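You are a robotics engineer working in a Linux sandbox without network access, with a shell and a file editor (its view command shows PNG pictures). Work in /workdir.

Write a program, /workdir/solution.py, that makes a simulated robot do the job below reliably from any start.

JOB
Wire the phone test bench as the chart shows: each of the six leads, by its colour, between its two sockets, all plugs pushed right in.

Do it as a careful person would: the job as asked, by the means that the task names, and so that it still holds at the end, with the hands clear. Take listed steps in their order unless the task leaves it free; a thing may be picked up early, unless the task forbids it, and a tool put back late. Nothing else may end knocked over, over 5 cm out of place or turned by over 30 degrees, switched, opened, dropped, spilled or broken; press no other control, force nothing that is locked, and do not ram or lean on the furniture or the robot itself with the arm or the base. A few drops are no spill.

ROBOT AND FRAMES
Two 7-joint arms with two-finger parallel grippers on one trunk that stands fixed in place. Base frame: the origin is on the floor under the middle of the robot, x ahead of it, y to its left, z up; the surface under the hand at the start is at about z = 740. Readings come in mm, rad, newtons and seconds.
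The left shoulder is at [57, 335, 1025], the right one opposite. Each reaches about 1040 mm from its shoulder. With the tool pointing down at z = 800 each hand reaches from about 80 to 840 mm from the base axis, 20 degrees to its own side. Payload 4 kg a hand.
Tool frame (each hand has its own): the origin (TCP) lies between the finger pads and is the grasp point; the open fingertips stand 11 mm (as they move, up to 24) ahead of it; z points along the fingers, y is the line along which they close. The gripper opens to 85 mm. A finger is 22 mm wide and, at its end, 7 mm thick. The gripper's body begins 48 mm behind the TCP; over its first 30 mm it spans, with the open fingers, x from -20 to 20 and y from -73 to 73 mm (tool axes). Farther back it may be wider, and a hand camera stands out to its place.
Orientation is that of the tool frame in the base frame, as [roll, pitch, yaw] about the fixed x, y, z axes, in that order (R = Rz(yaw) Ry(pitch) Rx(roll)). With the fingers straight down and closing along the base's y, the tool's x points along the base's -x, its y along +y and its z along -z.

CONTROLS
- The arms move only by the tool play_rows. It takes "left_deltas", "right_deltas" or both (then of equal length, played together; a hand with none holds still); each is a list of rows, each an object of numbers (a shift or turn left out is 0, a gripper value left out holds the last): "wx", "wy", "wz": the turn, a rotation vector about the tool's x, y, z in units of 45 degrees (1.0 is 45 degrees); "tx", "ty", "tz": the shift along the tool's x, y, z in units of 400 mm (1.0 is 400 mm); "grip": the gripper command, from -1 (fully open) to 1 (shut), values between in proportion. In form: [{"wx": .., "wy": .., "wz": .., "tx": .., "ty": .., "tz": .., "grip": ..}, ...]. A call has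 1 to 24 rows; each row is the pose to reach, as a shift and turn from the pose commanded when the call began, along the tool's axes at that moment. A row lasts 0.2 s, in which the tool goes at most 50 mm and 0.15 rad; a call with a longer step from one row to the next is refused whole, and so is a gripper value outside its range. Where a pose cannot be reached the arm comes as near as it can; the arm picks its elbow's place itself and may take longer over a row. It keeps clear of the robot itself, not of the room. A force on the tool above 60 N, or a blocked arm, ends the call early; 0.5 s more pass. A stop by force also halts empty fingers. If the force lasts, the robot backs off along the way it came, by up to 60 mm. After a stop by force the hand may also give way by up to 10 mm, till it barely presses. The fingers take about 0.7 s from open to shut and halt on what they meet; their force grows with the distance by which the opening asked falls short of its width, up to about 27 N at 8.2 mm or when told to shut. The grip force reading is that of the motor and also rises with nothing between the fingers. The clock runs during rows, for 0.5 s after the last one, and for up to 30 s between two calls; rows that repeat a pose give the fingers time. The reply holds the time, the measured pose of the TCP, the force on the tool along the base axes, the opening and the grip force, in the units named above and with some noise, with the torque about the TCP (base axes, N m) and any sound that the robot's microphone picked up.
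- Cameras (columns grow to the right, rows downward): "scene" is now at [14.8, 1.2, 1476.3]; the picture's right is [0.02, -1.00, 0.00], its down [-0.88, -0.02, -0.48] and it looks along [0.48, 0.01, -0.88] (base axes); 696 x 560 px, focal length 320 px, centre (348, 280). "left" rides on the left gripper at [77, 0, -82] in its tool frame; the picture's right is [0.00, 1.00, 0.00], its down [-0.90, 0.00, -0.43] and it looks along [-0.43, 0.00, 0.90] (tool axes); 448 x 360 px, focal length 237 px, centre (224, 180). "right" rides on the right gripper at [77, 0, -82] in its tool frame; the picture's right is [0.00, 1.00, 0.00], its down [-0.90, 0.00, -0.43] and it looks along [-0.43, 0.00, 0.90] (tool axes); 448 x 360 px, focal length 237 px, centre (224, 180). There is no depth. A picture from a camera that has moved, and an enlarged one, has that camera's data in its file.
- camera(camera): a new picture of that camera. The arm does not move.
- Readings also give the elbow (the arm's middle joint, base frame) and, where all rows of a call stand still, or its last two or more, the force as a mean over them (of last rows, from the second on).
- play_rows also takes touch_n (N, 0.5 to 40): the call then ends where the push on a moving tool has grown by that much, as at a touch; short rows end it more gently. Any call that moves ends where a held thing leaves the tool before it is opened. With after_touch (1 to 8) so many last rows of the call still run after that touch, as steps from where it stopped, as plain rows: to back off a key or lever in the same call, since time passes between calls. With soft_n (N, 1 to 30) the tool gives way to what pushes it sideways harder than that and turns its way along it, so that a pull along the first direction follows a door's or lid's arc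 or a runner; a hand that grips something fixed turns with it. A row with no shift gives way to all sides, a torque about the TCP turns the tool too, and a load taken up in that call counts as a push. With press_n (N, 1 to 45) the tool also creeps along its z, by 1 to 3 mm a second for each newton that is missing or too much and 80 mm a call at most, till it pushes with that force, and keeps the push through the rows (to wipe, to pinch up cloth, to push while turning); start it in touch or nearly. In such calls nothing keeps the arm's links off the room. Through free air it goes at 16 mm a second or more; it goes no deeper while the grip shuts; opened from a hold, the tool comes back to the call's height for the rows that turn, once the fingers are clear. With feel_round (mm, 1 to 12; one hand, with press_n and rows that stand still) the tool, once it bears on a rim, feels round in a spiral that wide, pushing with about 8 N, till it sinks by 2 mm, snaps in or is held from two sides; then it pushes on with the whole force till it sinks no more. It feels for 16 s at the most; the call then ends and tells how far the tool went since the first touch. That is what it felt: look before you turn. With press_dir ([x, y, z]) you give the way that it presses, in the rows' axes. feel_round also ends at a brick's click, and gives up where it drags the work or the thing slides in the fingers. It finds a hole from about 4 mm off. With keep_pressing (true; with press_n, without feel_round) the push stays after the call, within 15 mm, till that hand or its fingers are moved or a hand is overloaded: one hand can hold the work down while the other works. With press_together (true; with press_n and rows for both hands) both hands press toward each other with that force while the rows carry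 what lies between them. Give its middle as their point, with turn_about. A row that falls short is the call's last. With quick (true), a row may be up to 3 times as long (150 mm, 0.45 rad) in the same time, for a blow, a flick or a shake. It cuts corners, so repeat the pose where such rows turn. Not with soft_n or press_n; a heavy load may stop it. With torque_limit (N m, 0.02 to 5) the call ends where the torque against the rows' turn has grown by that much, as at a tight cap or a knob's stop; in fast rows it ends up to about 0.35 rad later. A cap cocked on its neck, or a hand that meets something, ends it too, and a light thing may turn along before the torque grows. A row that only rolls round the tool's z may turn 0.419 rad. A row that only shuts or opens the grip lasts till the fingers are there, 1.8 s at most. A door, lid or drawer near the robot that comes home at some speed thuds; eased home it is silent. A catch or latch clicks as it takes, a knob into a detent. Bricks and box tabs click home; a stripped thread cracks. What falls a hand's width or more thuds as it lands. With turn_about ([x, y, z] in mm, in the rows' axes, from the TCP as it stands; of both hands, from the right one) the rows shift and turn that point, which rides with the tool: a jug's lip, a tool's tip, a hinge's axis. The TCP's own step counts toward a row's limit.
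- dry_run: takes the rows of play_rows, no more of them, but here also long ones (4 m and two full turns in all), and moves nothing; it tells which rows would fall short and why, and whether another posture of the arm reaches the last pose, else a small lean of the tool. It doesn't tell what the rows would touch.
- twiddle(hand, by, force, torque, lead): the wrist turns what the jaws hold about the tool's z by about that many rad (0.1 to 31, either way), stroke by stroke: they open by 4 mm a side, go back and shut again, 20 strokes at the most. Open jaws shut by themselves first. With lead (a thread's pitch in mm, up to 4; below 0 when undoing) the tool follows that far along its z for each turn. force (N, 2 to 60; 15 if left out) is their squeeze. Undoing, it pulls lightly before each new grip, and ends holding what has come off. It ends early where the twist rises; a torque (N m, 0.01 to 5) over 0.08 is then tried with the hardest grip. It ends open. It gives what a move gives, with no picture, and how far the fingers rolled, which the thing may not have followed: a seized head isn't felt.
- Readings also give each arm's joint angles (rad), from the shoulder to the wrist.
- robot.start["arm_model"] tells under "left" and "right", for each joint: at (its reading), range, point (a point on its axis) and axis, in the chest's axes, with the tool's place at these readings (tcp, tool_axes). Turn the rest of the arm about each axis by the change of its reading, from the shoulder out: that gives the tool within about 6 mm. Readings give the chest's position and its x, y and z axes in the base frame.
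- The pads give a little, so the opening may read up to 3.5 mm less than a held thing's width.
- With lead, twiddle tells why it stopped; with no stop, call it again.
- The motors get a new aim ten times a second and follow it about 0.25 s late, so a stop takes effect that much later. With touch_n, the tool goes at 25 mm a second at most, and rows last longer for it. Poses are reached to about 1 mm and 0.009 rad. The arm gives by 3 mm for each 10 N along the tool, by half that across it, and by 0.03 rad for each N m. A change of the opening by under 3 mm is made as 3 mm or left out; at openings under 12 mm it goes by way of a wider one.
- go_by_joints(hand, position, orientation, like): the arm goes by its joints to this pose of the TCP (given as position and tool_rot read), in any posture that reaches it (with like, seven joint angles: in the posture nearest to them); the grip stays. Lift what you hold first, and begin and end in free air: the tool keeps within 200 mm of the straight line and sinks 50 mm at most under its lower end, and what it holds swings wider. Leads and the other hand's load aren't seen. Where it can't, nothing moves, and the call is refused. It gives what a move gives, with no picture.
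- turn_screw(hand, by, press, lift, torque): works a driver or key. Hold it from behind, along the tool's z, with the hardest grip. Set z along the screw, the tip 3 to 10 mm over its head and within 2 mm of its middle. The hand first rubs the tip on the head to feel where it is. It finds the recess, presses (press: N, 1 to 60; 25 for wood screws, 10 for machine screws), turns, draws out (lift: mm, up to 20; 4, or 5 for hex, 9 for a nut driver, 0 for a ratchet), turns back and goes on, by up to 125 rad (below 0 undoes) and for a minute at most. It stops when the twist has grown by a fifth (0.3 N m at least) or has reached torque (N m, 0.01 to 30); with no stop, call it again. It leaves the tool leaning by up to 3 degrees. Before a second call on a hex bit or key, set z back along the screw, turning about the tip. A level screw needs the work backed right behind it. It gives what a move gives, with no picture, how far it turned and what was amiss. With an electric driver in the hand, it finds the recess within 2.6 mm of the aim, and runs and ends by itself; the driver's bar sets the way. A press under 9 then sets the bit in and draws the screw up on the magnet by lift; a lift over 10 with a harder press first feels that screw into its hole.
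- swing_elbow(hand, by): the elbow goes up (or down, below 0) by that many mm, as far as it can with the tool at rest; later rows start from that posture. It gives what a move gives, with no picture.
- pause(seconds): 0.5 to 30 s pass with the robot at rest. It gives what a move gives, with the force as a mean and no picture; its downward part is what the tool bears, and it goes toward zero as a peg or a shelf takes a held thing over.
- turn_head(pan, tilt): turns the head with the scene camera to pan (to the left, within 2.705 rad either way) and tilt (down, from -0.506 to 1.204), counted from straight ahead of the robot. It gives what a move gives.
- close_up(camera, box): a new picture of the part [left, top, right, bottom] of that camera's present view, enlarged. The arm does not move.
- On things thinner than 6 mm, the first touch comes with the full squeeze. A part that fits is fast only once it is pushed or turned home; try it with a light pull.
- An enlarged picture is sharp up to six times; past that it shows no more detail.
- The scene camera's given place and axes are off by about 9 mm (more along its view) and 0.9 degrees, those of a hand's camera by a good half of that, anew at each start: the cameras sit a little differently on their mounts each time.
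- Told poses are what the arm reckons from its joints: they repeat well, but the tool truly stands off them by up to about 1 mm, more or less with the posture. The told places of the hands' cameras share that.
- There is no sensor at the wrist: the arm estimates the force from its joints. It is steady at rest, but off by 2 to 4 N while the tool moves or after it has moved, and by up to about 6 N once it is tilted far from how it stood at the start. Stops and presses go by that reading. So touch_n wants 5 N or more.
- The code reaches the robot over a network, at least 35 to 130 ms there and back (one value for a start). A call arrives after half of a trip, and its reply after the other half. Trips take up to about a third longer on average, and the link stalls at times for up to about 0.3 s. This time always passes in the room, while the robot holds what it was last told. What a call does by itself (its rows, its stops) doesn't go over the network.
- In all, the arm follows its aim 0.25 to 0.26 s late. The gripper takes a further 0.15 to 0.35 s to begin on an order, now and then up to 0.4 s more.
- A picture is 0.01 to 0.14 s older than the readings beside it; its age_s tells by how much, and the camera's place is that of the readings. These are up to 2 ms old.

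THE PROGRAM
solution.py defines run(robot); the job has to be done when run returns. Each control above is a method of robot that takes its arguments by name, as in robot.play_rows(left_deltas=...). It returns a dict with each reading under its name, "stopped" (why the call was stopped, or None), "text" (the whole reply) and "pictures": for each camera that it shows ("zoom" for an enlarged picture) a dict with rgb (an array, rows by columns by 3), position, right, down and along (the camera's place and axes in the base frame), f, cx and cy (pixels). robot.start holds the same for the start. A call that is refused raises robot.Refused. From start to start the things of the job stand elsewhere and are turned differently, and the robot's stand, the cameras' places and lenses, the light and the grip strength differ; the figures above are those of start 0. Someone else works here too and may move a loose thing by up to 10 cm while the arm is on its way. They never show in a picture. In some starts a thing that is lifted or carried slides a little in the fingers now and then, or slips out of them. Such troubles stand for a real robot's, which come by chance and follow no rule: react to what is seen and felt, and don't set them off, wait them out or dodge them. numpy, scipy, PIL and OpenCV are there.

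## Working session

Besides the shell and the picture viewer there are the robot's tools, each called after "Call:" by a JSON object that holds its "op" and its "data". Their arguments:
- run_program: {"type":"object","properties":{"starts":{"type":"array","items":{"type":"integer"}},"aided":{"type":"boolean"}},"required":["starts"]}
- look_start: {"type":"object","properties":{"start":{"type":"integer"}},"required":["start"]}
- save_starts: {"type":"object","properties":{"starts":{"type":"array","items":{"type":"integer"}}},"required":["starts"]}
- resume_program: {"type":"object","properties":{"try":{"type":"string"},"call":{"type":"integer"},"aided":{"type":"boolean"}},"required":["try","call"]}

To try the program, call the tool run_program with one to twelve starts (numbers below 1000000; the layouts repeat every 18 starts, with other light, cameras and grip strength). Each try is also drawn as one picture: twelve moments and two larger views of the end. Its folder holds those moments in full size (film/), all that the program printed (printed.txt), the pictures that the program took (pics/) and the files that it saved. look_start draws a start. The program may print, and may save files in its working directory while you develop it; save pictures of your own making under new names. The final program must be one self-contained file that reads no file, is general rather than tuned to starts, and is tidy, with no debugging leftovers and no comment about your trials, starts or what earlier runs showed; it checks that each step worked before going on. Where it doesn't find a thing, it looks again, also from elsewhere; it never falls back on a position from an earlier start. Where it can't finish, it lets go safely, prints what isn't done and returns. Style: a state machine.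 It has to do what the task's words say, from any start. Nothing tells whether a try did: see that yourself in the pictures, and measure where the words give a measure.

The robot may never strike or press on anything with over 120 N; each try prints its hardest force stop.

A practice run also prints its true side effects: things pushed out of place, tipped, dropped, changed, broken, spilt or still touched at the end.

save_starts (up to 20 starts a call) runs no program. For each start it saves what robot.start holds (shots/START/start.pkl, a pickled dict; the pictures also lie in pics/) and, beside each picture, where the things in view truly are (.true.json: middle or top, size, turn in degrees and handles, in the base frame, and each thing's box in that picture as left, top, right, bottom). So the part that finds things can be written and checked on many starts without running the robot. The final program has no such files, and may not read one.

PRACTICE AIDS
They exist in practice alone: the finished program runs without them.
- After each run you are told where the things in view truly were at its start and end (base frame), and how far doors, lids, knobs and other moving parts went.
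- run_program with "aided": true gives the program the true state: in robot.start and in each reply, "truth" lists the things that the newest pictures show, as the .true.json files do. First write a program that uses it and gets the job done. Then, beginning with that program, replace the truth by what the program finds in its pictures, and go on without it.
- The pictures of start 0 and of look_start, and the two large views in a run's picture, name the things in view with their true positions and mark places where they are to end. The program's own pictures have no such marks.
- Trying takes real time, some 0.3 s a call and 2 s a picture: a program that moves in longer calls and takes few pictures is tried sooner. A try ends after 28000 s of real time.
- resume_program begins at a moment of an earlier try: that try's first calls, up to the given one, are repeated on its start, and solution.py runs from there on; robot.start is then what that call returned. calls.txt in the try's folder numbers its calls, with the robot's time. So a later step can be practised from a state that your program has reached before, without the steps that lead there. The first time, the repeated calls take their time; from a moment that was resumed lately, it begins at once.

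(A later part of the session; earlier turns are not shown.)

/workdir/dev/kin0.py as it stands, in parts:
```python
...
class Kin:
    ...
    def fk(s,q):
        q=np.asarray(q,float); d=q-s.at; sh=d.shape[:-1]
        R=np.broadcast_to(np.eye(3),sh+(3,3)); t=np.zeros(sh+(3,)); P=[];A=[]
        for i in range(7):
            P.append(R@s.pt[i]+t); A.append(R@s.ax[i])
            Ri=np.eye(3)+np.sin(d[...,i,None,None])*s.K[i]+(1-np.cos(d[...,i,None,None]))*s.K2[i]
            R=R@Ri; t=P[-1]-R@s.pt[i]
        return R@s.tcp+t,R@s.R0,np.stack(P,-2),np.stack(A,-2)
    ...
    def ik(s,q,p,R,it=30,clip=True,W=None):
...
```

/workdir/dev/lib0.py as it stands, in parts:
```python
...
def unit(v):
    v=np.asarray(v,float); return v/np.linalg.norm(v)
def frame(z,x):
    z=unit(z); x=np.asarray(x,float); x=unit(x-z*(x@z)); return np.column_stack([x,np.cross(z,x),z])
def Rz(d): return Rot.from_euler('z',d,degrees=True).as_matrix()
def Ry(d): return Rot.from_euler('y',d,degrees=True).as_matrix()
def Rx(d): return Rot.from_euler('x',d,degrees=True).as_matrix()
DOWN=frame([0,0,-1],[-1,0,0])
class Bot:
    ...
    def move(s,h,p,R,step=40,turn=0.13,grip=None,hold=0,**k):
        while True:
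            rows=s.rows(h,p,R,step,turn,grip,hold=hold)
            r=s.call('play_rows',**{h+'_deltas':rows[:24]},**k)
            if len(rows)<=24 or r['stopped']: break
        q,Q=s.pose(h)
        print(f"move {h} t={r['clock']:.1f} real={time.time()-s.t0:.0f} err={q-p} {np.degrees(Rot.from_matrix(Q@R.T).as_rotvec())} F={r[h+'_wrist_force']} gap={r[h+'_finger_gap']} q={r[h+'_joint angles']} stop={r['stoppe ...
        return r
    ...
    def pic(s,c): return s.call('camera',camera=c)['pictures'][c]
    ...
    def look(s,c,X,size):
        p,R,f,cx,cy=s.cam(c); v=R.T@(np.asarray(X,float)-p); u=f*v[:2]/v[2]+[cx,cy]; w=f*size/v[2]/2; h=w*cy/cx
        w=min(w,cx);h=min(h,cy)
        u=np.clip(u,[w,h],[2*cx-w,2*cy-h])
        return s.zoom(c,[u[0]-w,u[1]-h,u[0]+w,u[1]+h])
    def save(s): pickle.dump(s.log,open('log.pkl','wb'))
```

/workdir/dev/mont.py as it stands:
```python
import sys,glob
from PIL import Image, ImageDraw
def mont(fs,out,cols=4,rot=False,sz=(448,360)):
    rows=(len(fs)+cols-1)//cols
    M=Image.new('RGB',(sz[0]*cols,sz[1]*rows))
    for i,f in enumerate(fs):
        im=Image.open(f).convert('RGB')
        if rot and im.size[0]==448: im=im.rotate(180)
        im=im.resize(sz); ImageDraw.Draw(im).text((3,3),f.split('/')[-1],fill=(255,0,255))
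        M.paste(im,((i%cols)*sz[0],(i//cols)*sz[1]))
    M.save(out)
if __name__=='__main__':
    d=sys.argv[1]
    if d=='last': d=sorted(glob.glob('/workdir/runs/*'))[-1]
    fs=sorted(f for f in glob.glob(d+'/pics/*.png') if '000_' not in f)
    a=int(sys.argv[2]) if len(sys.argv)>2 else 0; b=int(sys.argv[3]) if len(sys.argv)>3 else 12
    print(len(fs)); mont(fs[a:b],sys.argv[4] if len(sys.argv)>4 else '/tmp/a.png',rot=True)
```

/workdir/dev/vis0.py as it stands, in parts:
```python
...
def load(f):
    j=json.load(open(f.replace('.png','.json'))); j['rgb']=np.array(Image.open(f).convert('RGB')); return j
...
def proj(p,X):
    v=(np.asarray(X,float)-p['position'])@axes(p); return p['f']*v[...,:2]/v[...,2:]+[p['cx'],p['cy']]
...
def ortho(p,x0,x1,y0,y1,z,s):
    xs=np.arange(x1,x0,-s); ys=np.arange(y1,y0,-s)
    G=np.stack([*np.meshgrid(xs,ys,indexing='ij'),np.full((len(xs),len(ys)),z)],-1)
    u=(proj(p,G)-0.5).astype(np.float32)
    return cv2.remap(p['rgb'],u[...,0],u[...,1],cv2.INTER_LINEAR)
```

```bash
cd /workdir/dev; cat > an1.py <<'E'
import pickle,sys
from kin0 import *
from lib0 import frame,unit
np.set_printoptions(precision=2,suppress=True,linewidth=200)
st=pickle.load(open('../shots/0/start.pkl','rb'))
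K=Kin(st,'left')
rng=np.random.default_rng(0)
def tool(a,u,th,side):
    th=np.radians(th); a=np.array(a,float);u=np.array(u,float)
    z=np.sin(th)*a-np.cos(th)*u; x=side*(np.cos(th)*a+np.sin(th)*u); return frame(z,x)
def margin(q): return np.minimum(q-K.lim[:,0],K.lim[:,1]-q).min(-1)
def sols(p,R,n=300):
    q=rng.uniform(K.lim[:,0],K.lim[:,1],(n,7)); q[:,1]=np.abs(q[:,1]);q[:,0]*=0.6
    q,e=K.ik(q,p,R,it=25); q=q[e<1e-3]
    P=K.fk(q)[2]
    ok=(P[:,3,2]>950)&(q[:,1]>0)&(P[:,3,0]>0)&(P[:,3,1]>150)
    return q[ok]
def follow(q,p0,R0,p1,R1,w=None,n=12):
    if w is None: w=Rot.from_matrix(R0.T@R1).as_rotvec()
    m=np.full(len(q),9.); ez=np.full(len(q),9999.)
    for f in np.linspace(0,1,n)[1:]:
        q,e=K.ik(q,p0+f*(p1-p0),R0@Rot.from_rotvec(w*f).as_matrix(),it=4,clip=False)
        m=np.minimum(m,np.where(e<0.01,margin(q),-1)); ez=np.minimum(ez,K.fk(q)[2][:,3,2])
    return q,m,ez
if __name__=='__main__':
  for side,th in [(1,45),(1,35),(-1,30)]:
    print('side',side,'th',th)
    for plug,a,sock in [((346,384),(0,1,0),(506,343)),((335,85),(0,-1,0),(506,245)),((291,467),(0,1,0),(490,300)),((655,397),(0,1,0),(700,160)),((390,15),(0,1,0),(506,-138)),((355,-45),(0,1,0),(506,117)),((600,-79),(0,-1,0),(680,20)),((400,280),(-1,0,0),(506,245))]:
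        R0=tool(a,(0,0,1),th,side); p0=np.array([*plug,748.])-23*R0[:,2]
        R1=tool((0,0,-1),(-1,0,0),th,side); p1=np.array([*sock,800.])-23*R1[:,2]
        q0=sols(p0,R0); 
        if not len(q0): print(plug,a,'none'); continue
        q,m1,e1=follow(q0,p0,R0,p0+[0,0,120],R0,n=4)
        q,m2,e2=follow(q,p0+[0,0,120],R0,p1+[0,0,60],R1,n=20)
        q,m3,e3=follow(q,p1+[0,0,60],R1,p1,R1,n=3)
        m=np.minimum(np.minimum(m1,m2),np.minimum(m3,margin(q0))); ez=np.minimum(e2,e3); m=np.where(ez>950,m,-2)
        for br in (1,-1):
            k=np.where(np.sign(q0[:,5])==br)[0]
            if len(k): i=k[np.argmax(m[k])]; print(plug,a,br,'pickmargin %.2f chain %.2f'%(margin(q0[k]).max(),m[i]),q0[i],q[i],int(ez[i]))
E
time python3 an1.py
```

```text
side 1 th 45
(346, 384) (0, 1, 0) 1 pickmargin 0.28 chain -0.08 [-0.17  1.36 -1.15  2.19  1.34  1.84  2.75] [-0.84  1.43 -1.43  2.61  2.39  1.56  1.3 ] 1089
(346, 384) (0, 1, 0) -1 pickmargin 0.33 chain -0.08 [-0.18  1.4  -1.19  2.19 -1.8  -1.88 -0.41] [-0.84  1.48 -1.47  2.61 -0.76 -1.61 -1.8 ] 1069
(335, 85) (0, -1, 0) 1 pickmargin 0.14 chain -0.02 [-0.79  1.75 -1.47  2.39  1.79  0.85 -0.04] [-0.38  1.25 -1.26  2.55  2.29  1.62  0.87] 1087
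(335, 85) (0, -1, 0) -1 pickmargin 0.14 chain -0.03 [-0.39  1.   -0.58  2.4   1.17 -0.34  0.48] [-0.31  1.06 -1.05  2.56  2.34  1.41  0.7 ] 1216
(291, 467) (0, 1, 0) 1 pickmargin 0.06 chain -0.12 [-0.39  1.52 -1.24  2.47  1.39  2.01  2.57] [-0.61  1.5  -1.49  2.65  2.32  1.83  1.16] 1058
(291, 467) (0, 1, 0) -1 pickmargin 0.06 chain -0.12 [-0.38  1.49 -1.22  2.47 -1.75 -1.97 -0.57] [-0.61  1.48 -1.46  2.65 -0.82 -1.8  -2.01] 1070
(655, 397) (0, 1, 0) 1 pickmargin 0.96 chain -0.06 [ 0.48  1.19  0.45  1.16  0.38  1.09 -2.05] [ 0.57  0.81  0.27  1.9  -0.45 -0.3  -3.12] 1256
(655, 397) (0, 1, 0) -1 pickmargin 0.78 chain 0.53 [ 0.13  1.19 -0.31  1.14 -2.08 -1.37  0.75] [ 0.94  0.97  0.85  1.91 -2.41  0.37 -1.41] 1257
(390, 15) (0, 1, 0) none
(355, -45) (0, 1, 0) none
(600, -79) (0, -1, 0) 1 pickmargin 1.08 chain 0.85 [-0.15  1.34 -1.    1.37  0.39  0.51  1.12] [ 0.43  0.92 -0.4   1.68  1.82  0.72  0.98] 1211
(600, -79) (0, -1, 0) -1 pickmargin 1.13 chain 0.64 [-0.22  1.5  -1.28  1.36 -2.25 -0.64 -2.36] [ 0.19  1.08 -0.84  1.67 -1.18 -1.05 -2.04] 1145
(400, 280) (-1, 0, 0) 1 pickmargin 0.44 chain -0.02 [-0.44  1.6  -1.44  1.32  0.95  1.93  2.19] [-0.39  1.28 -1.29  2.55  2.28  1.65  0.9 ] 1106
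(400, 280) (-1, 0, 0) -1 pickmargin 0.42 chain -0.03 [-0.44  1.6  -1.45  1.32 -2.19 -1.94 -0.96] [-0.39  1.29 -1.3   2.56 -0.86 -1.66 -2.24] 1104
side 1 th 35
(346, 384) (0, 1, 0) 1 pickmargin 0.23 chain -0.20 [-0.31  1.26 -1.21  2.27  1.37  1.68  2.85] [-0.78  1.61 -1.25  2.72  2.78  1.83  1.26] 1014
(346, 384) (0, 1, 0) -1 pickmargin 0.26 chain -0.20 [-0.34  1.35 -1.3   2.27 -1.76 -1.8  -0.32] [-0.8   1.7  -1.34  2.72 -0.37 -1.88 -1.76] 976
(335, 85) (0, -1, 0) 1 pickmargin 0.15 chain -0.14 [-0.61  1.73 -1.63  2.38  1.75  1.13 -0.21] [-0.22  1.39 -1.06  2.66  2.54  1.95  0.67] 1093
(335, 85) (0, -1, 0) -1 pickmargin 0.14 chain -0.14 [-0.17  0.82 -0.49  2.4   1.12 -0.28  0.29] [-0.07  1.17 -0.76  2.66  2.56  1.75  0.38] 1191
(291, 467) (0, 1, 0) 1 pickmargin 0.01 chain -0.25 [-0.57  1.51 -1.42  2.52  1.42  2.    2.73] [-0.5   1.71 -1.32  2.77  2.7   2.16  1.14] 973
(291, 467) (0, 1, 0) -1 pickmargin 0.01 chain -0.25 [-0.57  1.49 -1.41  2.52 -1.72 -1.98 -0.41] [-0.5   1.7  -1.3   2.77 -0.44 -2.16 -2.01] 976
(655, 397) (0, 1, 0) 1 pickmargin 1.06 chain 0.29 [ 0.5   1.14  0.64  1.23  0.03  0.98 -1.76] [ 0.26  0.9  -0.25  2.   -0.63 -0.83 -2.76] 1268
(655, 397) (0, 1, 0) -1 pickmargin 0.82 chain 0.48 [-0.06  1.16 -0.58  1.2  -1.99 -1.37  0.76] [ 0.1   0.96 -0.48  1.99 -0.68 -0.94 -2.57] 1264
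(390, 15) (0, 1, 0) none
(355, -45) (0, 1, 0) none
(600, -79) (0, -1, 0) 1 pickmargin 1.17 chain 0.76 [-0.12  1.42 -1.25  1.3   0.97  0.78  0.63] [ 0.27  1.1  -0.74  1.77  2.19  1.16  0.83] 1171
(600, -79) (0, -1, 0) -1 pickmargin 1.04 chain 0.61 [-0.1   1.35 -1.14  1.3  -2.32 -0.71 -2.43] [ 0.34  1.05 -0.61  1.78 -0.98 -1.08 -2.38] 1195
(400, 280) (-1, 0, 0) 1 pickmargin 0.60 chain -0.14 [-0.49  1.74 -1.76  1.51  1.19  2.04  1.97] [-0.3   1.61 -1.29  2.66  2.57  2.13  0.95] 1014
(400, 280) (-1, 0, 0) -1 pickmargin 0.57 chain -0.14 [-0.49  1.74 -1.76  1.51 -1.95 -2.04 -1.18] [-0.3   1.61 -1.29  2.66 -0.57 -2.14 -2.19] 1014
side -1 th 30
(346, 384) (0, 1, 0) 1 pickmargin 0.23 chain -0.26 [-0.4   1.24 -1.26  2.3   1.39  1.63 -0.24] [-0.78  1.75 -1.16  2.75  3.02  1.95 -1.78] 956
(346, 384) (0, 1, 0) -1 pickmargin 0.20 chain -0.26 [-0.39  1.21 -1.23  2.3  -1.76 -1.59  2.91] [-0.78  1.73 -1.14  2.75 -0.11 -1.95  1.33] 963
(335, 85) (0, -1, 0) 1 pickmargin 0.17 chain -0.19 [-0.05  0.75 -0.45  2.38 -1.95  0.22  0.12] [ 0.09  1.24 -0.56  2.7  -0.51 -1.91  0.18] 1163
(335, 85) (0, -1, 0) -1 pickmargin 0.16 chain -0.19 [-0.53  1.67 -1.66  2.37 -1.42 -1.2  -0.28] [-0.12  1.45 -0.89  2.69 -0.49 -2.1   0.54] 1082
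(291, 467) (0, 1, 0) none
(655, 397) (0, 1, 0) 1 pickmargin 1.09 chain 0.50 [-0.14  1.16 -0.68  1.21  1.17  1.36  0.79] [ 0.    1.08 -0.65  2.02  2.55  1.19 -2.51] 1225
(655, 397) (0, 1, 0) -1 pickmargin 0.77 chain 0.00 [ 0.5   1.13  0.72  1.25  2.99 -0.96 -1.6 ] [ 0.07  1.03 -0.54  2.02  2.55  1.13 -2.61] 1242
(390, 15) (0, 1, 0) 1 pickmargin 0.22 chain 0.05 [ 0.47  1.37 -1.23  1.3   1.21  1.82 -0.13] [ 0.75  1.25 -0.87  1.66  2.03  1.63 -2.44] 1161
(390, 15) (0, 1, 0) -1 pickmargin 0.08 chain -0.02 [ 0.47  1.38 -1.24  1.3  -1.92 -1.83  3.01] [ 0.74  1.26 -0.89  1.66 -1.1  -1.64  0.7 ] 1157
(355, -45) (0, 1, 0) none
(600, -79) (0, -1, 0) 1 pickmargin 1.18 chain 0.67 [ 0.53  1.02  0.21  1.29 -0.94  0.84 -1.35] [ 1.36  1.25  1.    1.85 -0.02 -0.29 -1.17] 1152
(600, -79) (0, -1, 0) -1 pickmargin 0.82 chain 0.71 [-0.08  1.45 -1.35  1.26 -2.01 -0.93  0.52] [ 0.27  1.17 -0.77  1.8  -0.83 -1.31  0.77] 1158
(400, 280) (-1, 0, 0) 1 pickmargin 0.90 chain -0.18 [-0.53  1.66 -1.68  1.61  1.17  1.92 -1.18] [-0.21  1.59 -1.07  2.69  2.71  2.21 -2.36] 1021
(400, 280) (-1, 0, 0) -1 pickmargin 0.63 chain -0.19 [-0.53  1.66 -1.69  1.61 -1.97 -1.92  1.96] [-0.21  1.6  -1.07  2.69 -0.43 -2.22  0.79] 1019
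real	0m2.140s
user	0m2.283s
sys	0m0.044s
```

```bash
cd /workdir/dev; python3 - <<'E'
from vis0 import *
d='../runs/002_start0/pics/'
def patch(f,c,yaw,z,s=0.1):
    p=load(d+f); a=np.array([-np.sin(np.radians(yaw)),np.cos(np.radians(yaw)),0]); n=np.array([-a[1],a[0],0])
    U,V=np.meshgrid(np.arange(-40,40,s),np.arange(-15,15,s))
    G=np.array([c[0],c[1],z])+U[...,None]*a-V[...,None]*n
    u=(proj(p,G)-0.5).astype(np.float32); im=cv2.remap(p['rgb'],u[...,0],u[...,1],cv2.INTER_LINEAR)
    for k in range(0,800,50): cv2.line(im,(k,0),(k,20 if k%100 else 40),(0,0,0),1)
    for k in range(0,300,50): cv2.line(im,(0,k),(20,k),(0,0,0),1)
    return im
ims=[patch('008_zoom.png',(448,386),-19,745),patch('009_zoom.png',(394,-338),-179,745),patch('010_zoom.png',(390,15),1,745),patch('010_zoom.png',(355,-45),3,745)]
Image.fromarray(np.vstack([np.hstack(ims[:2]),np.hstack(ims[2:])])).save('/tmp/a.png')
E
```

```text
(no output)
```

View /tmp/a.png

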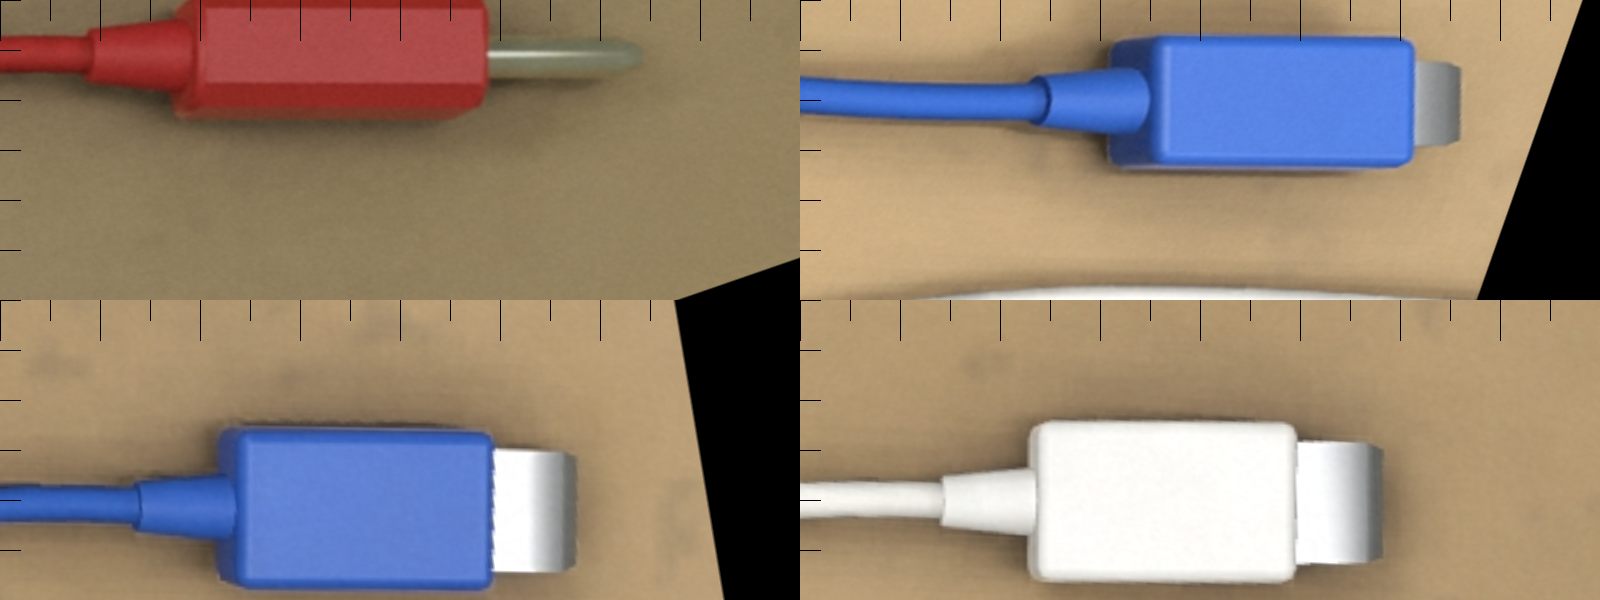

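```bash
cd /workdir/dev; python3 - <<'E'
from vis0 import *
ims=[]
for i in range(18):
    p=load(f'../shots/{i}/pics/000_scene.png')
    im=ortho(p,200,950,-650,650,742,2.0).copy()
    cv2.putText(im,str(i),(5,25),0,0.9,(255,0,255),2)
    for x in range(200,950,100): cv2.line(im,(0,(950-x)//2),(10,(950-x)//2),(255,0,0),1)
    cv2.line(im,(325,365),(325,375),(255,0,0),1)
    ims.append(im)
for j in range(2):
    Image.fromarray(np.vstack([np.hstack(ims[j*9+k*3:j*9+k*3+3]) for k in range(3)])).save(f'/tmp/m{j}.png')
E
```

```text
(no output)
```

View /tmp/m0.png

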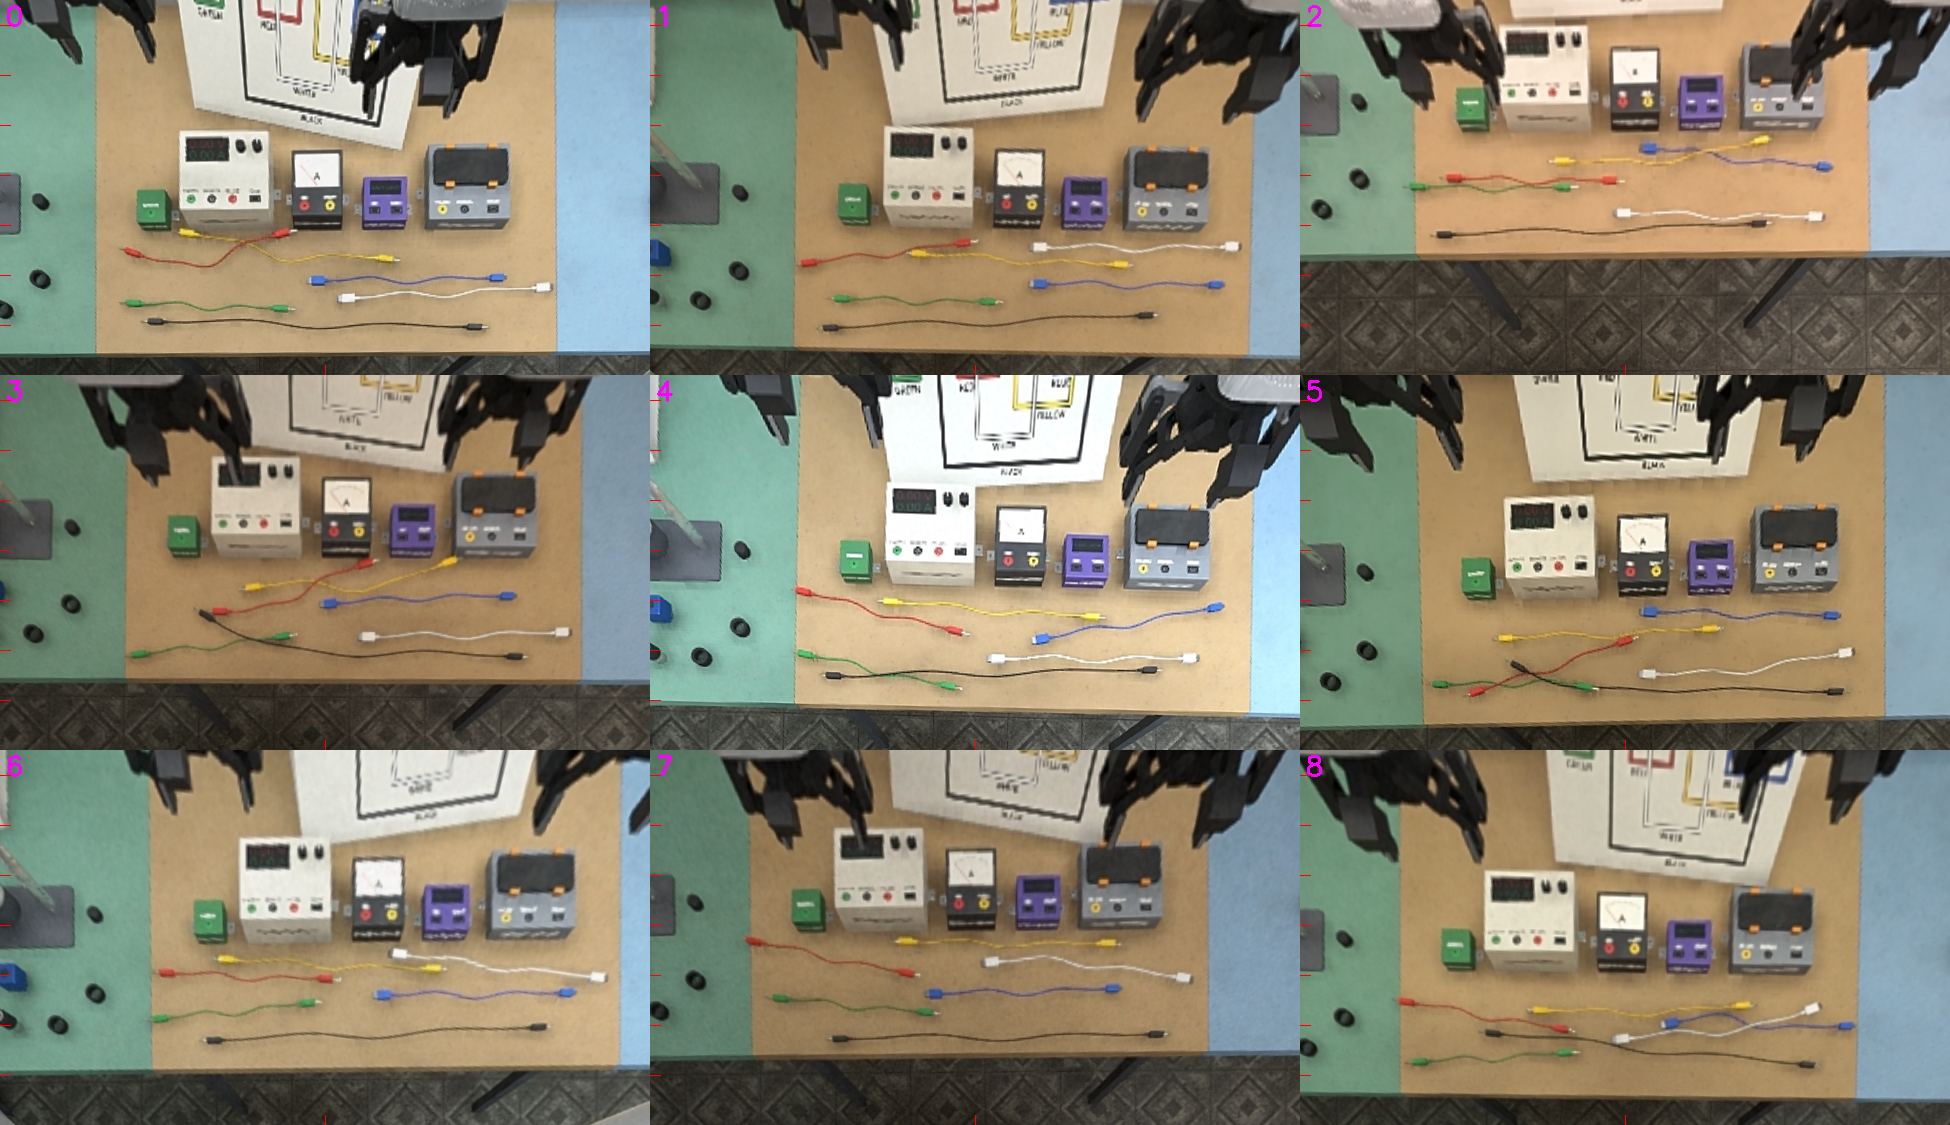

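View /tmp/m1.png

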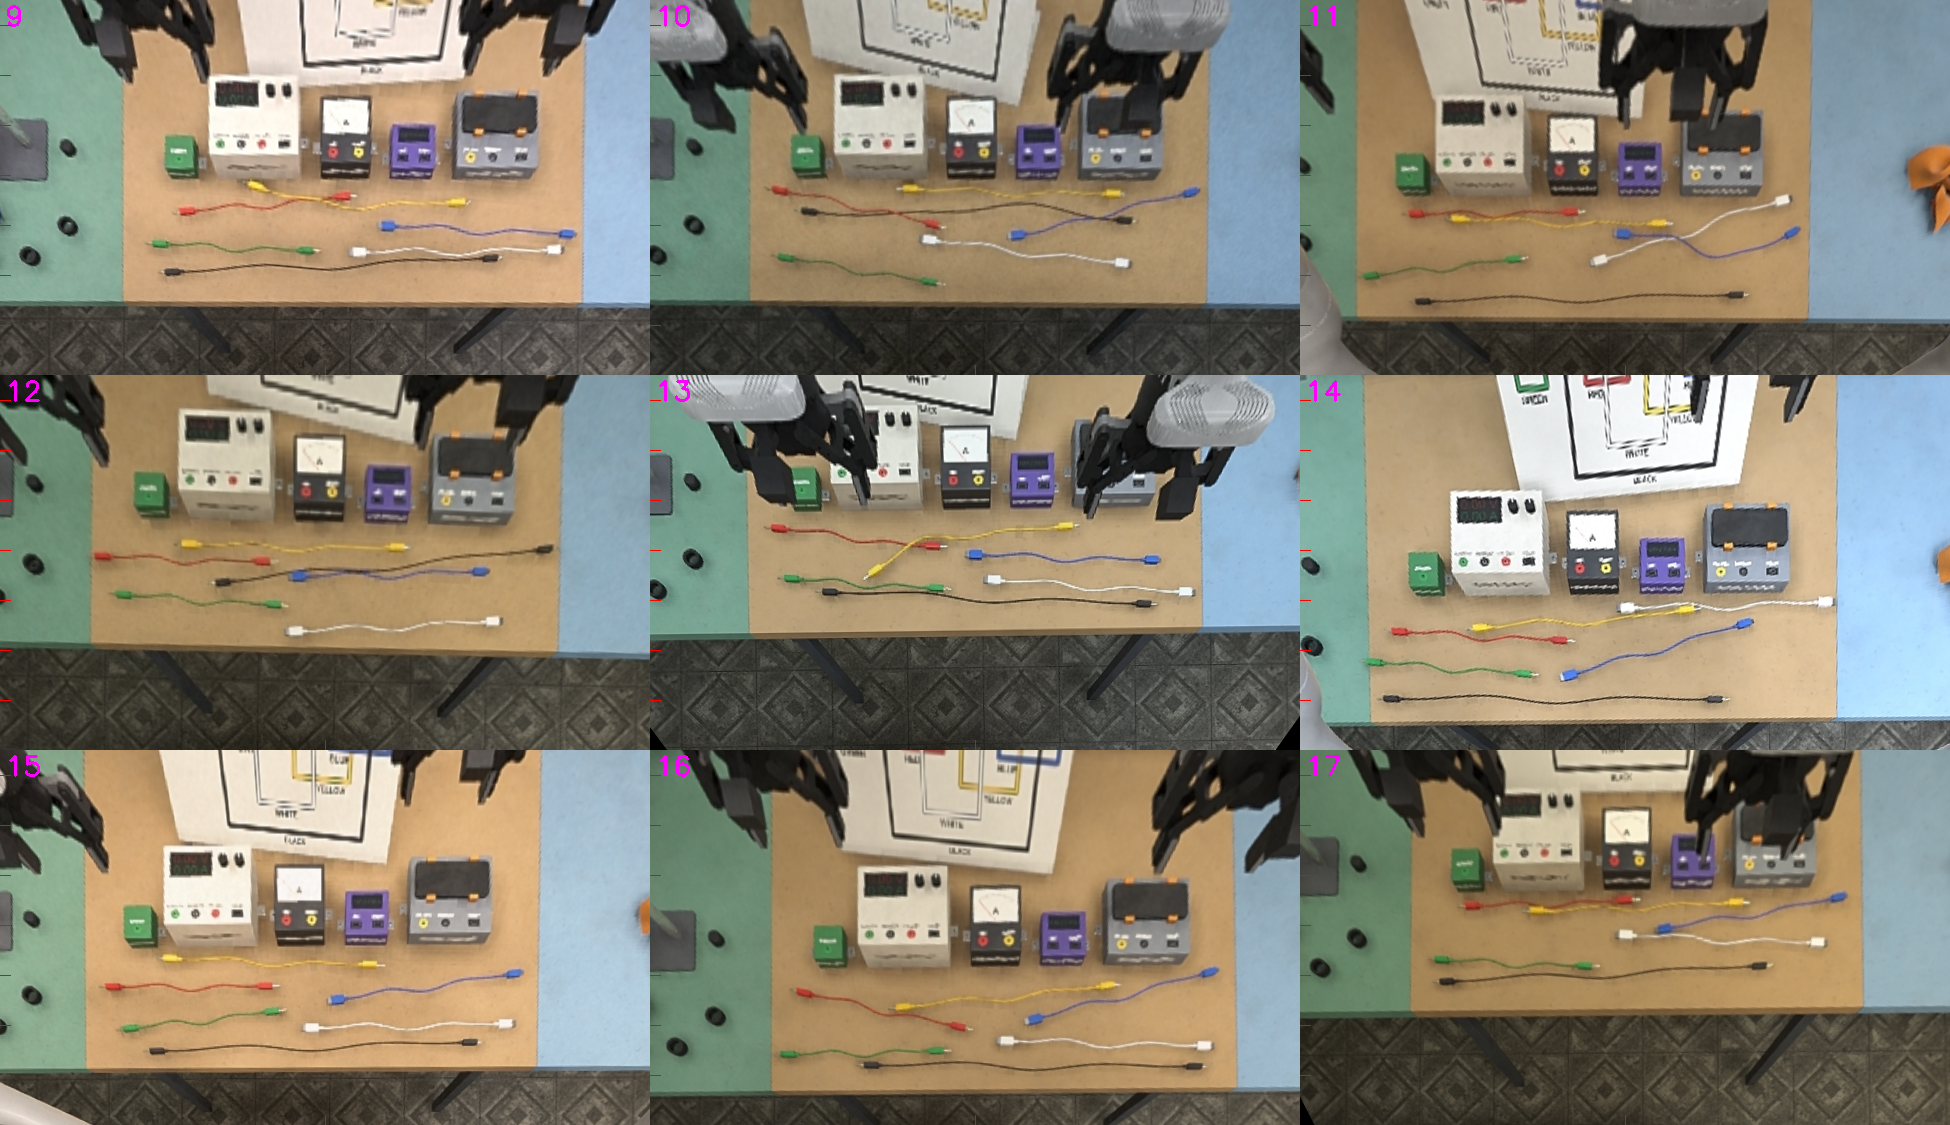

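```bash
cd /workdir/dev; cat > e2.py <<'E'
S=dict(e=(509,336,768),pE=(509,240,803),pM=(509,198,803),pP=(509,156,803),pU=(509,111,803),mI=(512,35,788),mO=(512,-15,788),tI=(515,-95,771),tO=(515,-138,771),fP=(515,-225,775),fM=(515,-267,775),fU=(515,-312,775))
def view(b,h,X,R,dist):
    along=R@unit([-.431,0,.902]); c=np.array(X,float)-dist*along
    b.move(h,c-R@[77,0,-82],R,hold=2)
def run(robot):
    b=Bot(robot)
    try:
        b.move('right',[450,-350,1000],DOWN)
        for X,R,ks in [((509,220,800),Ry(25)@DOWN,['e','pE','pM','pP','pU']),((509,220,800),Ry(-15)@DOWN,['e','pE','pM','pP','pU']),((509,150,800),Rz(-45)@Ry(-5)@DOWN,['pE','pM','pP','pU','mI']),((509,200,800),Rz(50)@Ry(-5)@DOWN,['pE','pM','pP','pU','mI']),((512,0,790),Ry(15)@DOWN,['pU','mI','mO','tI','tO'])]:
            view(b,'left',X,R,220); b.pic('left')
            for k in ks: b.look('left',S[k],45)
        b.move('left',[450,350,1000],DOWN)
        for X,R,ks in [((515,-200,775),Ry(25)@DOWN,['tI','tO','fP','fM','fU']),((515,-200,775),Ry(-15)@DOWN,['tI','tO','fP','fM','fU']),((515,-150,775),Rz(35)@Ry(-5)@DOWN,['mO','tI','tO','fP','fM']),((515,-200,775),Rz(-50)@Ry(-5)@DOWN,['tI','tO','fP','fM','fU']),((512,0,790),Ry(15)@DOWN,['pU','mI','mO','tI','tO'])]:
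            view(b,'right',X,R,220); b.pic('right')
            for k in ks: b.look('right',S[k],45)
        b.move('right',[450,-350,1000],DOWN)
        b.move('left',[600,150,950],Rz(90)@DOWN)
        b.move('left',[620,130,950],Rz(90)@Rx(0)@Ry(-85)@DOWN,grip=0.75)
        b.look('scene',[620,200,950],420)
    finally: b.save()
E
sed -i 's/Rz(90)@Rx(0)@Ry(-85)@DOWN/Rz(-90)@Ry(-85)@DOWN/; /\[600,150,950\],Rz(90)/d' e2.py
python3 - <<'E'
s=open('/workdir/dev/e2.py').read()
a=s.index("        b.move('left',[620,130,950]"); e=s.index("    finally")
s=s[:a]+"""        b.move('left',[480,100,980],Ry(-60)@DOWN,grip=0.75)
        b.move('left',[620,100,980],Ry(-90)@DOWN)
        b.look('scene',[520,100,980],420)
        b.move('left',[620,100,980],Rx(90)@Ry(-90)@DOWN)
        b.look('scene',[520,100,980],420)
"""+s[e:]
open('/workdir/dev/e2.py','w').write(s)
E
cat lib0.py e2.py > ../solution.py
```

```text
(no output)
```

Call:
{"op": "run_program", "data": {"starts": [0]}}

```text
start 0: the program ran to its end; ended at 44 s after 78 calls; force stops 0; side effects: none; picture: runs/004_start0/film.png
truly, at the start (base frame, mm): black lead middle [305.0, 22.0, 742.0]; black plug middle [310.0, 341.0, 745.0], turned -1.0 degrees; black plug middle [297.0, -298.0, 745.0], turned 179.0 degrees; green lead middle [342.0, 235.0, 743.0]; green plug middle [346.0, 384.0, 745.0], turned -2.0 degrees; green plug middle [335.0, 85.0, 745.0], turned 178.0 degrees; white lead middle [366.0, -236.0, 742.0]; white plug middle [355.0, -45.0, 744.0], turned 3.0 degrees; white plug middle [374.0, -428.0, 744.0], turned -177.0 degrees; red lead middle [442.0, 233.0, 744.0]; red plug middle [448.0, 386.0, 745.0], turned -19.0 degrees; red plug middle [484.0, 82.0, 746.0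], turned -166.0 degrees; blue lead middle [393.0, -162.0, 742.0]; blue plug middle [390.0, 15.0, 744.0], turned 1.0 degrees; blue plug middle [394.0, -338.0, 744.0], turned -179.0 degrees; yellow lead middle [450.0, 78.0, 742.0]
truly, at the end (base frame, mm): black lead middle [305.0, 22.0, 742.0]; black plug middle [310.0, 341.0, 745.0], turned -1.0 degrees; black plug middle [297.0, -298.0, 745.0], turned 179.0 degrees; green lead middle [342.0, 235.0, 743.0]; green plug middle [346.0, 384.0, 745.0], turned -2.0 degrees; green plug middle [335.0, 85.0, 745.0], turned 178.0 degrees; white lead middle [366.0, -236.0, 742.0]; white plug middle [355.0, -45.0, 744.0], turned 3.0 degrees; white plug middle [374.0, -428.0, 744.0], turned -177.0 degrees; red lead middle [442.0, 233.0, 744.0]; red plug middle [448.0, 386.0, 745.0], turned -19.0 degrees; red plug middle [484.0, 82.0, 746.0], turned -166.0 degrees; blue lead middle [393.0, -162.0, 742.0]; blue plug middle [390.0, 15.0, 744.0], turned 1.0 degrees; blue plug middle [394.0, -338.0, 744.0], turned -179.0 degrees; yellow lead middle [450.0, 78.0, 742.0]
 pics=[]
move left t=3.7 real=2 err=[-0.76  0.   -0.33] [-0.08  0.1  -0.28] F=[-0.9, -0.3, -0.9] gap=85.1 q=[-0.19, 1.094, -1.063, 0.99, 0.635, 1.813, 2.494] stop=None pics=[]
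move left t=6.3 real=5 err=[ 0.8  -0.6   0.69] [0.09 0.1  0.23] F=[0.3, 1.7, -0.7] gap=85.1 q=[-0.503, 0.574, -1.187, 2.04, 0.951, 0.86, 1.929] stop=None pics=[]
move left t=9.1 real=8 err=[-0.85  0.05 -0.4 ] [-0.05 -0.09  0.11] F=[-0.4, 1.1, -0.3] gap=85.1 q=[-0.414, 0.862, -1.344, 1.733, 0.911, 1.211, 2.78] stop=None pics=[]
move left t=13.0 real=12 err=[0.66 0.1  0.1 ] [0.21 0.09 0.01] F=[0.4, 0.5, -0.6] gap=85.1 q=[-0.169, 0.642, -0.895, 1.681, 0.651, 1.115, 1.332] stop=None pics=[]
move left t=16.0 real=16 err=[-0.21  0.4   0.45] [-0.2  -0.1   0.03] F=[2.1, 1.2, -0.6] gap=85.1 q=[0.213, 1.098, -1.045, 0.892, 0.667, 1.656, 2.187] stop=None pics=[]
move left t=19.2 real=19 err=[-0.2 -0.2  1.1] [ 0.02 -0.11 -0.21] F=[1.5, -0.1, -0.5] gap=85.1 q=[-0.923, 0.635, -1.424, 1.705, 0.642, 1.374, 2.536] stop=None pics=[]
move right t=21.3 real=20 err=[ 0.44 -0.7  -0.23] [-0.08 -0.02 -0.17] F=[0.7, -0.2, -0.5] gap=85.1 q=[0.042, 0.97, -0.403, 0.979, 0.185, 1.658, 2.765] stop=None pics=[]
move right t=23.9 real=23 err=[0.3  0.2  0.69] [ 0.2  -0.01  0.14] F=[1.1, -1.0, -0.4] gap=85.1 q=[0.063, 0.387, -0.398, 2.059, 0.506, 0.531, 2.313] stop=None pics=[]
move right t=26.3 real=26 err=[ 0.08  0.02 -0.3 ] [-0.11 -0.2  -0.09] F=[0.9, -0.6, 0.9] gap=85.1 q=[-0.138, 0.599, -0.735, 1.766, 0.504, 0.876, 2.944] stop=None pics=[]
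move right t=30.1 real=30 err=[ 0.56  0.1  -0.7 ] [-0.15  0.29 -0.02] F=[0.6, -0.8, -0.6] gap=85.1 q=[0.145, 0.55, -0.358, 1.707, 0.339, 0.925, 1.609] stop=None pics=[]
move right t=33.0 real=33 err=[-0.81  0.    0.85] [0.2  0.01 0.15] F=[-0.7, -0.6, 0.1] gap=85.1 q=[0.316, 0.986, -0.632, 0.895, 0.335, 1.573, 2.358] stop=None pics=[]
move right t=36.0 real=36 err=[-1.5 -0.2  0.2] [ 0.02 -0.11 -0.21] F=[0.2, 0.3, -0.2] gap=85.1 q=[-0.604, 0.321, -0.726, 1.717, 0.229, 1.189, 2.957] stop=None pics=[]
move left t=39.1 real=37 err=[ 0.3 -0.5 -0.7] [ 0.1  -0.1   0.09] F=[2.3, 3.7, 0.4] gap=10.3 q=[0.407, 0.473, -0.754, 2.339, 1.845, 1.183, 0.586] stop=None pics=[]
move left t=40.7 real=38 err=[0.3 0.2 0.2] [ 0.08  0.06 -0.29] F=[1.6, 3.0, 1.3] gap=10.3 q=[0.463, 0.927, -0.375, 2.204, 2.478, 1.719, 0.264] stop=None pics=[]
move left t=44.0 real=40 err=[ 0.   0.9 -0.5] [-0.    0.18  0.01] F=[0.8, 4.0, 2.5] gap=10.3 q=[0.768, 0.874, 0.038, 2.215, 2.396, 1.508, 1.585] stop=None pics=[]
```

```bash
cd /workdir; python3 - <<'E'
import sys,glob; sys.path.insert(0,'dev')
from mont import mont
d=sorted(glob.glob('runs/*'))[-1]
fs=sorted(f for f in glob.glob(d+'/pics/*.png') if '000_' not in f)
mont(fs[:60],'/tmp/a.png',cols=12,rot=True,sz=(168,135))
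mont(fs[60:],'/tmp/b.png',cols=2,sz=(696,560))
E
```

```text
(no output)
```

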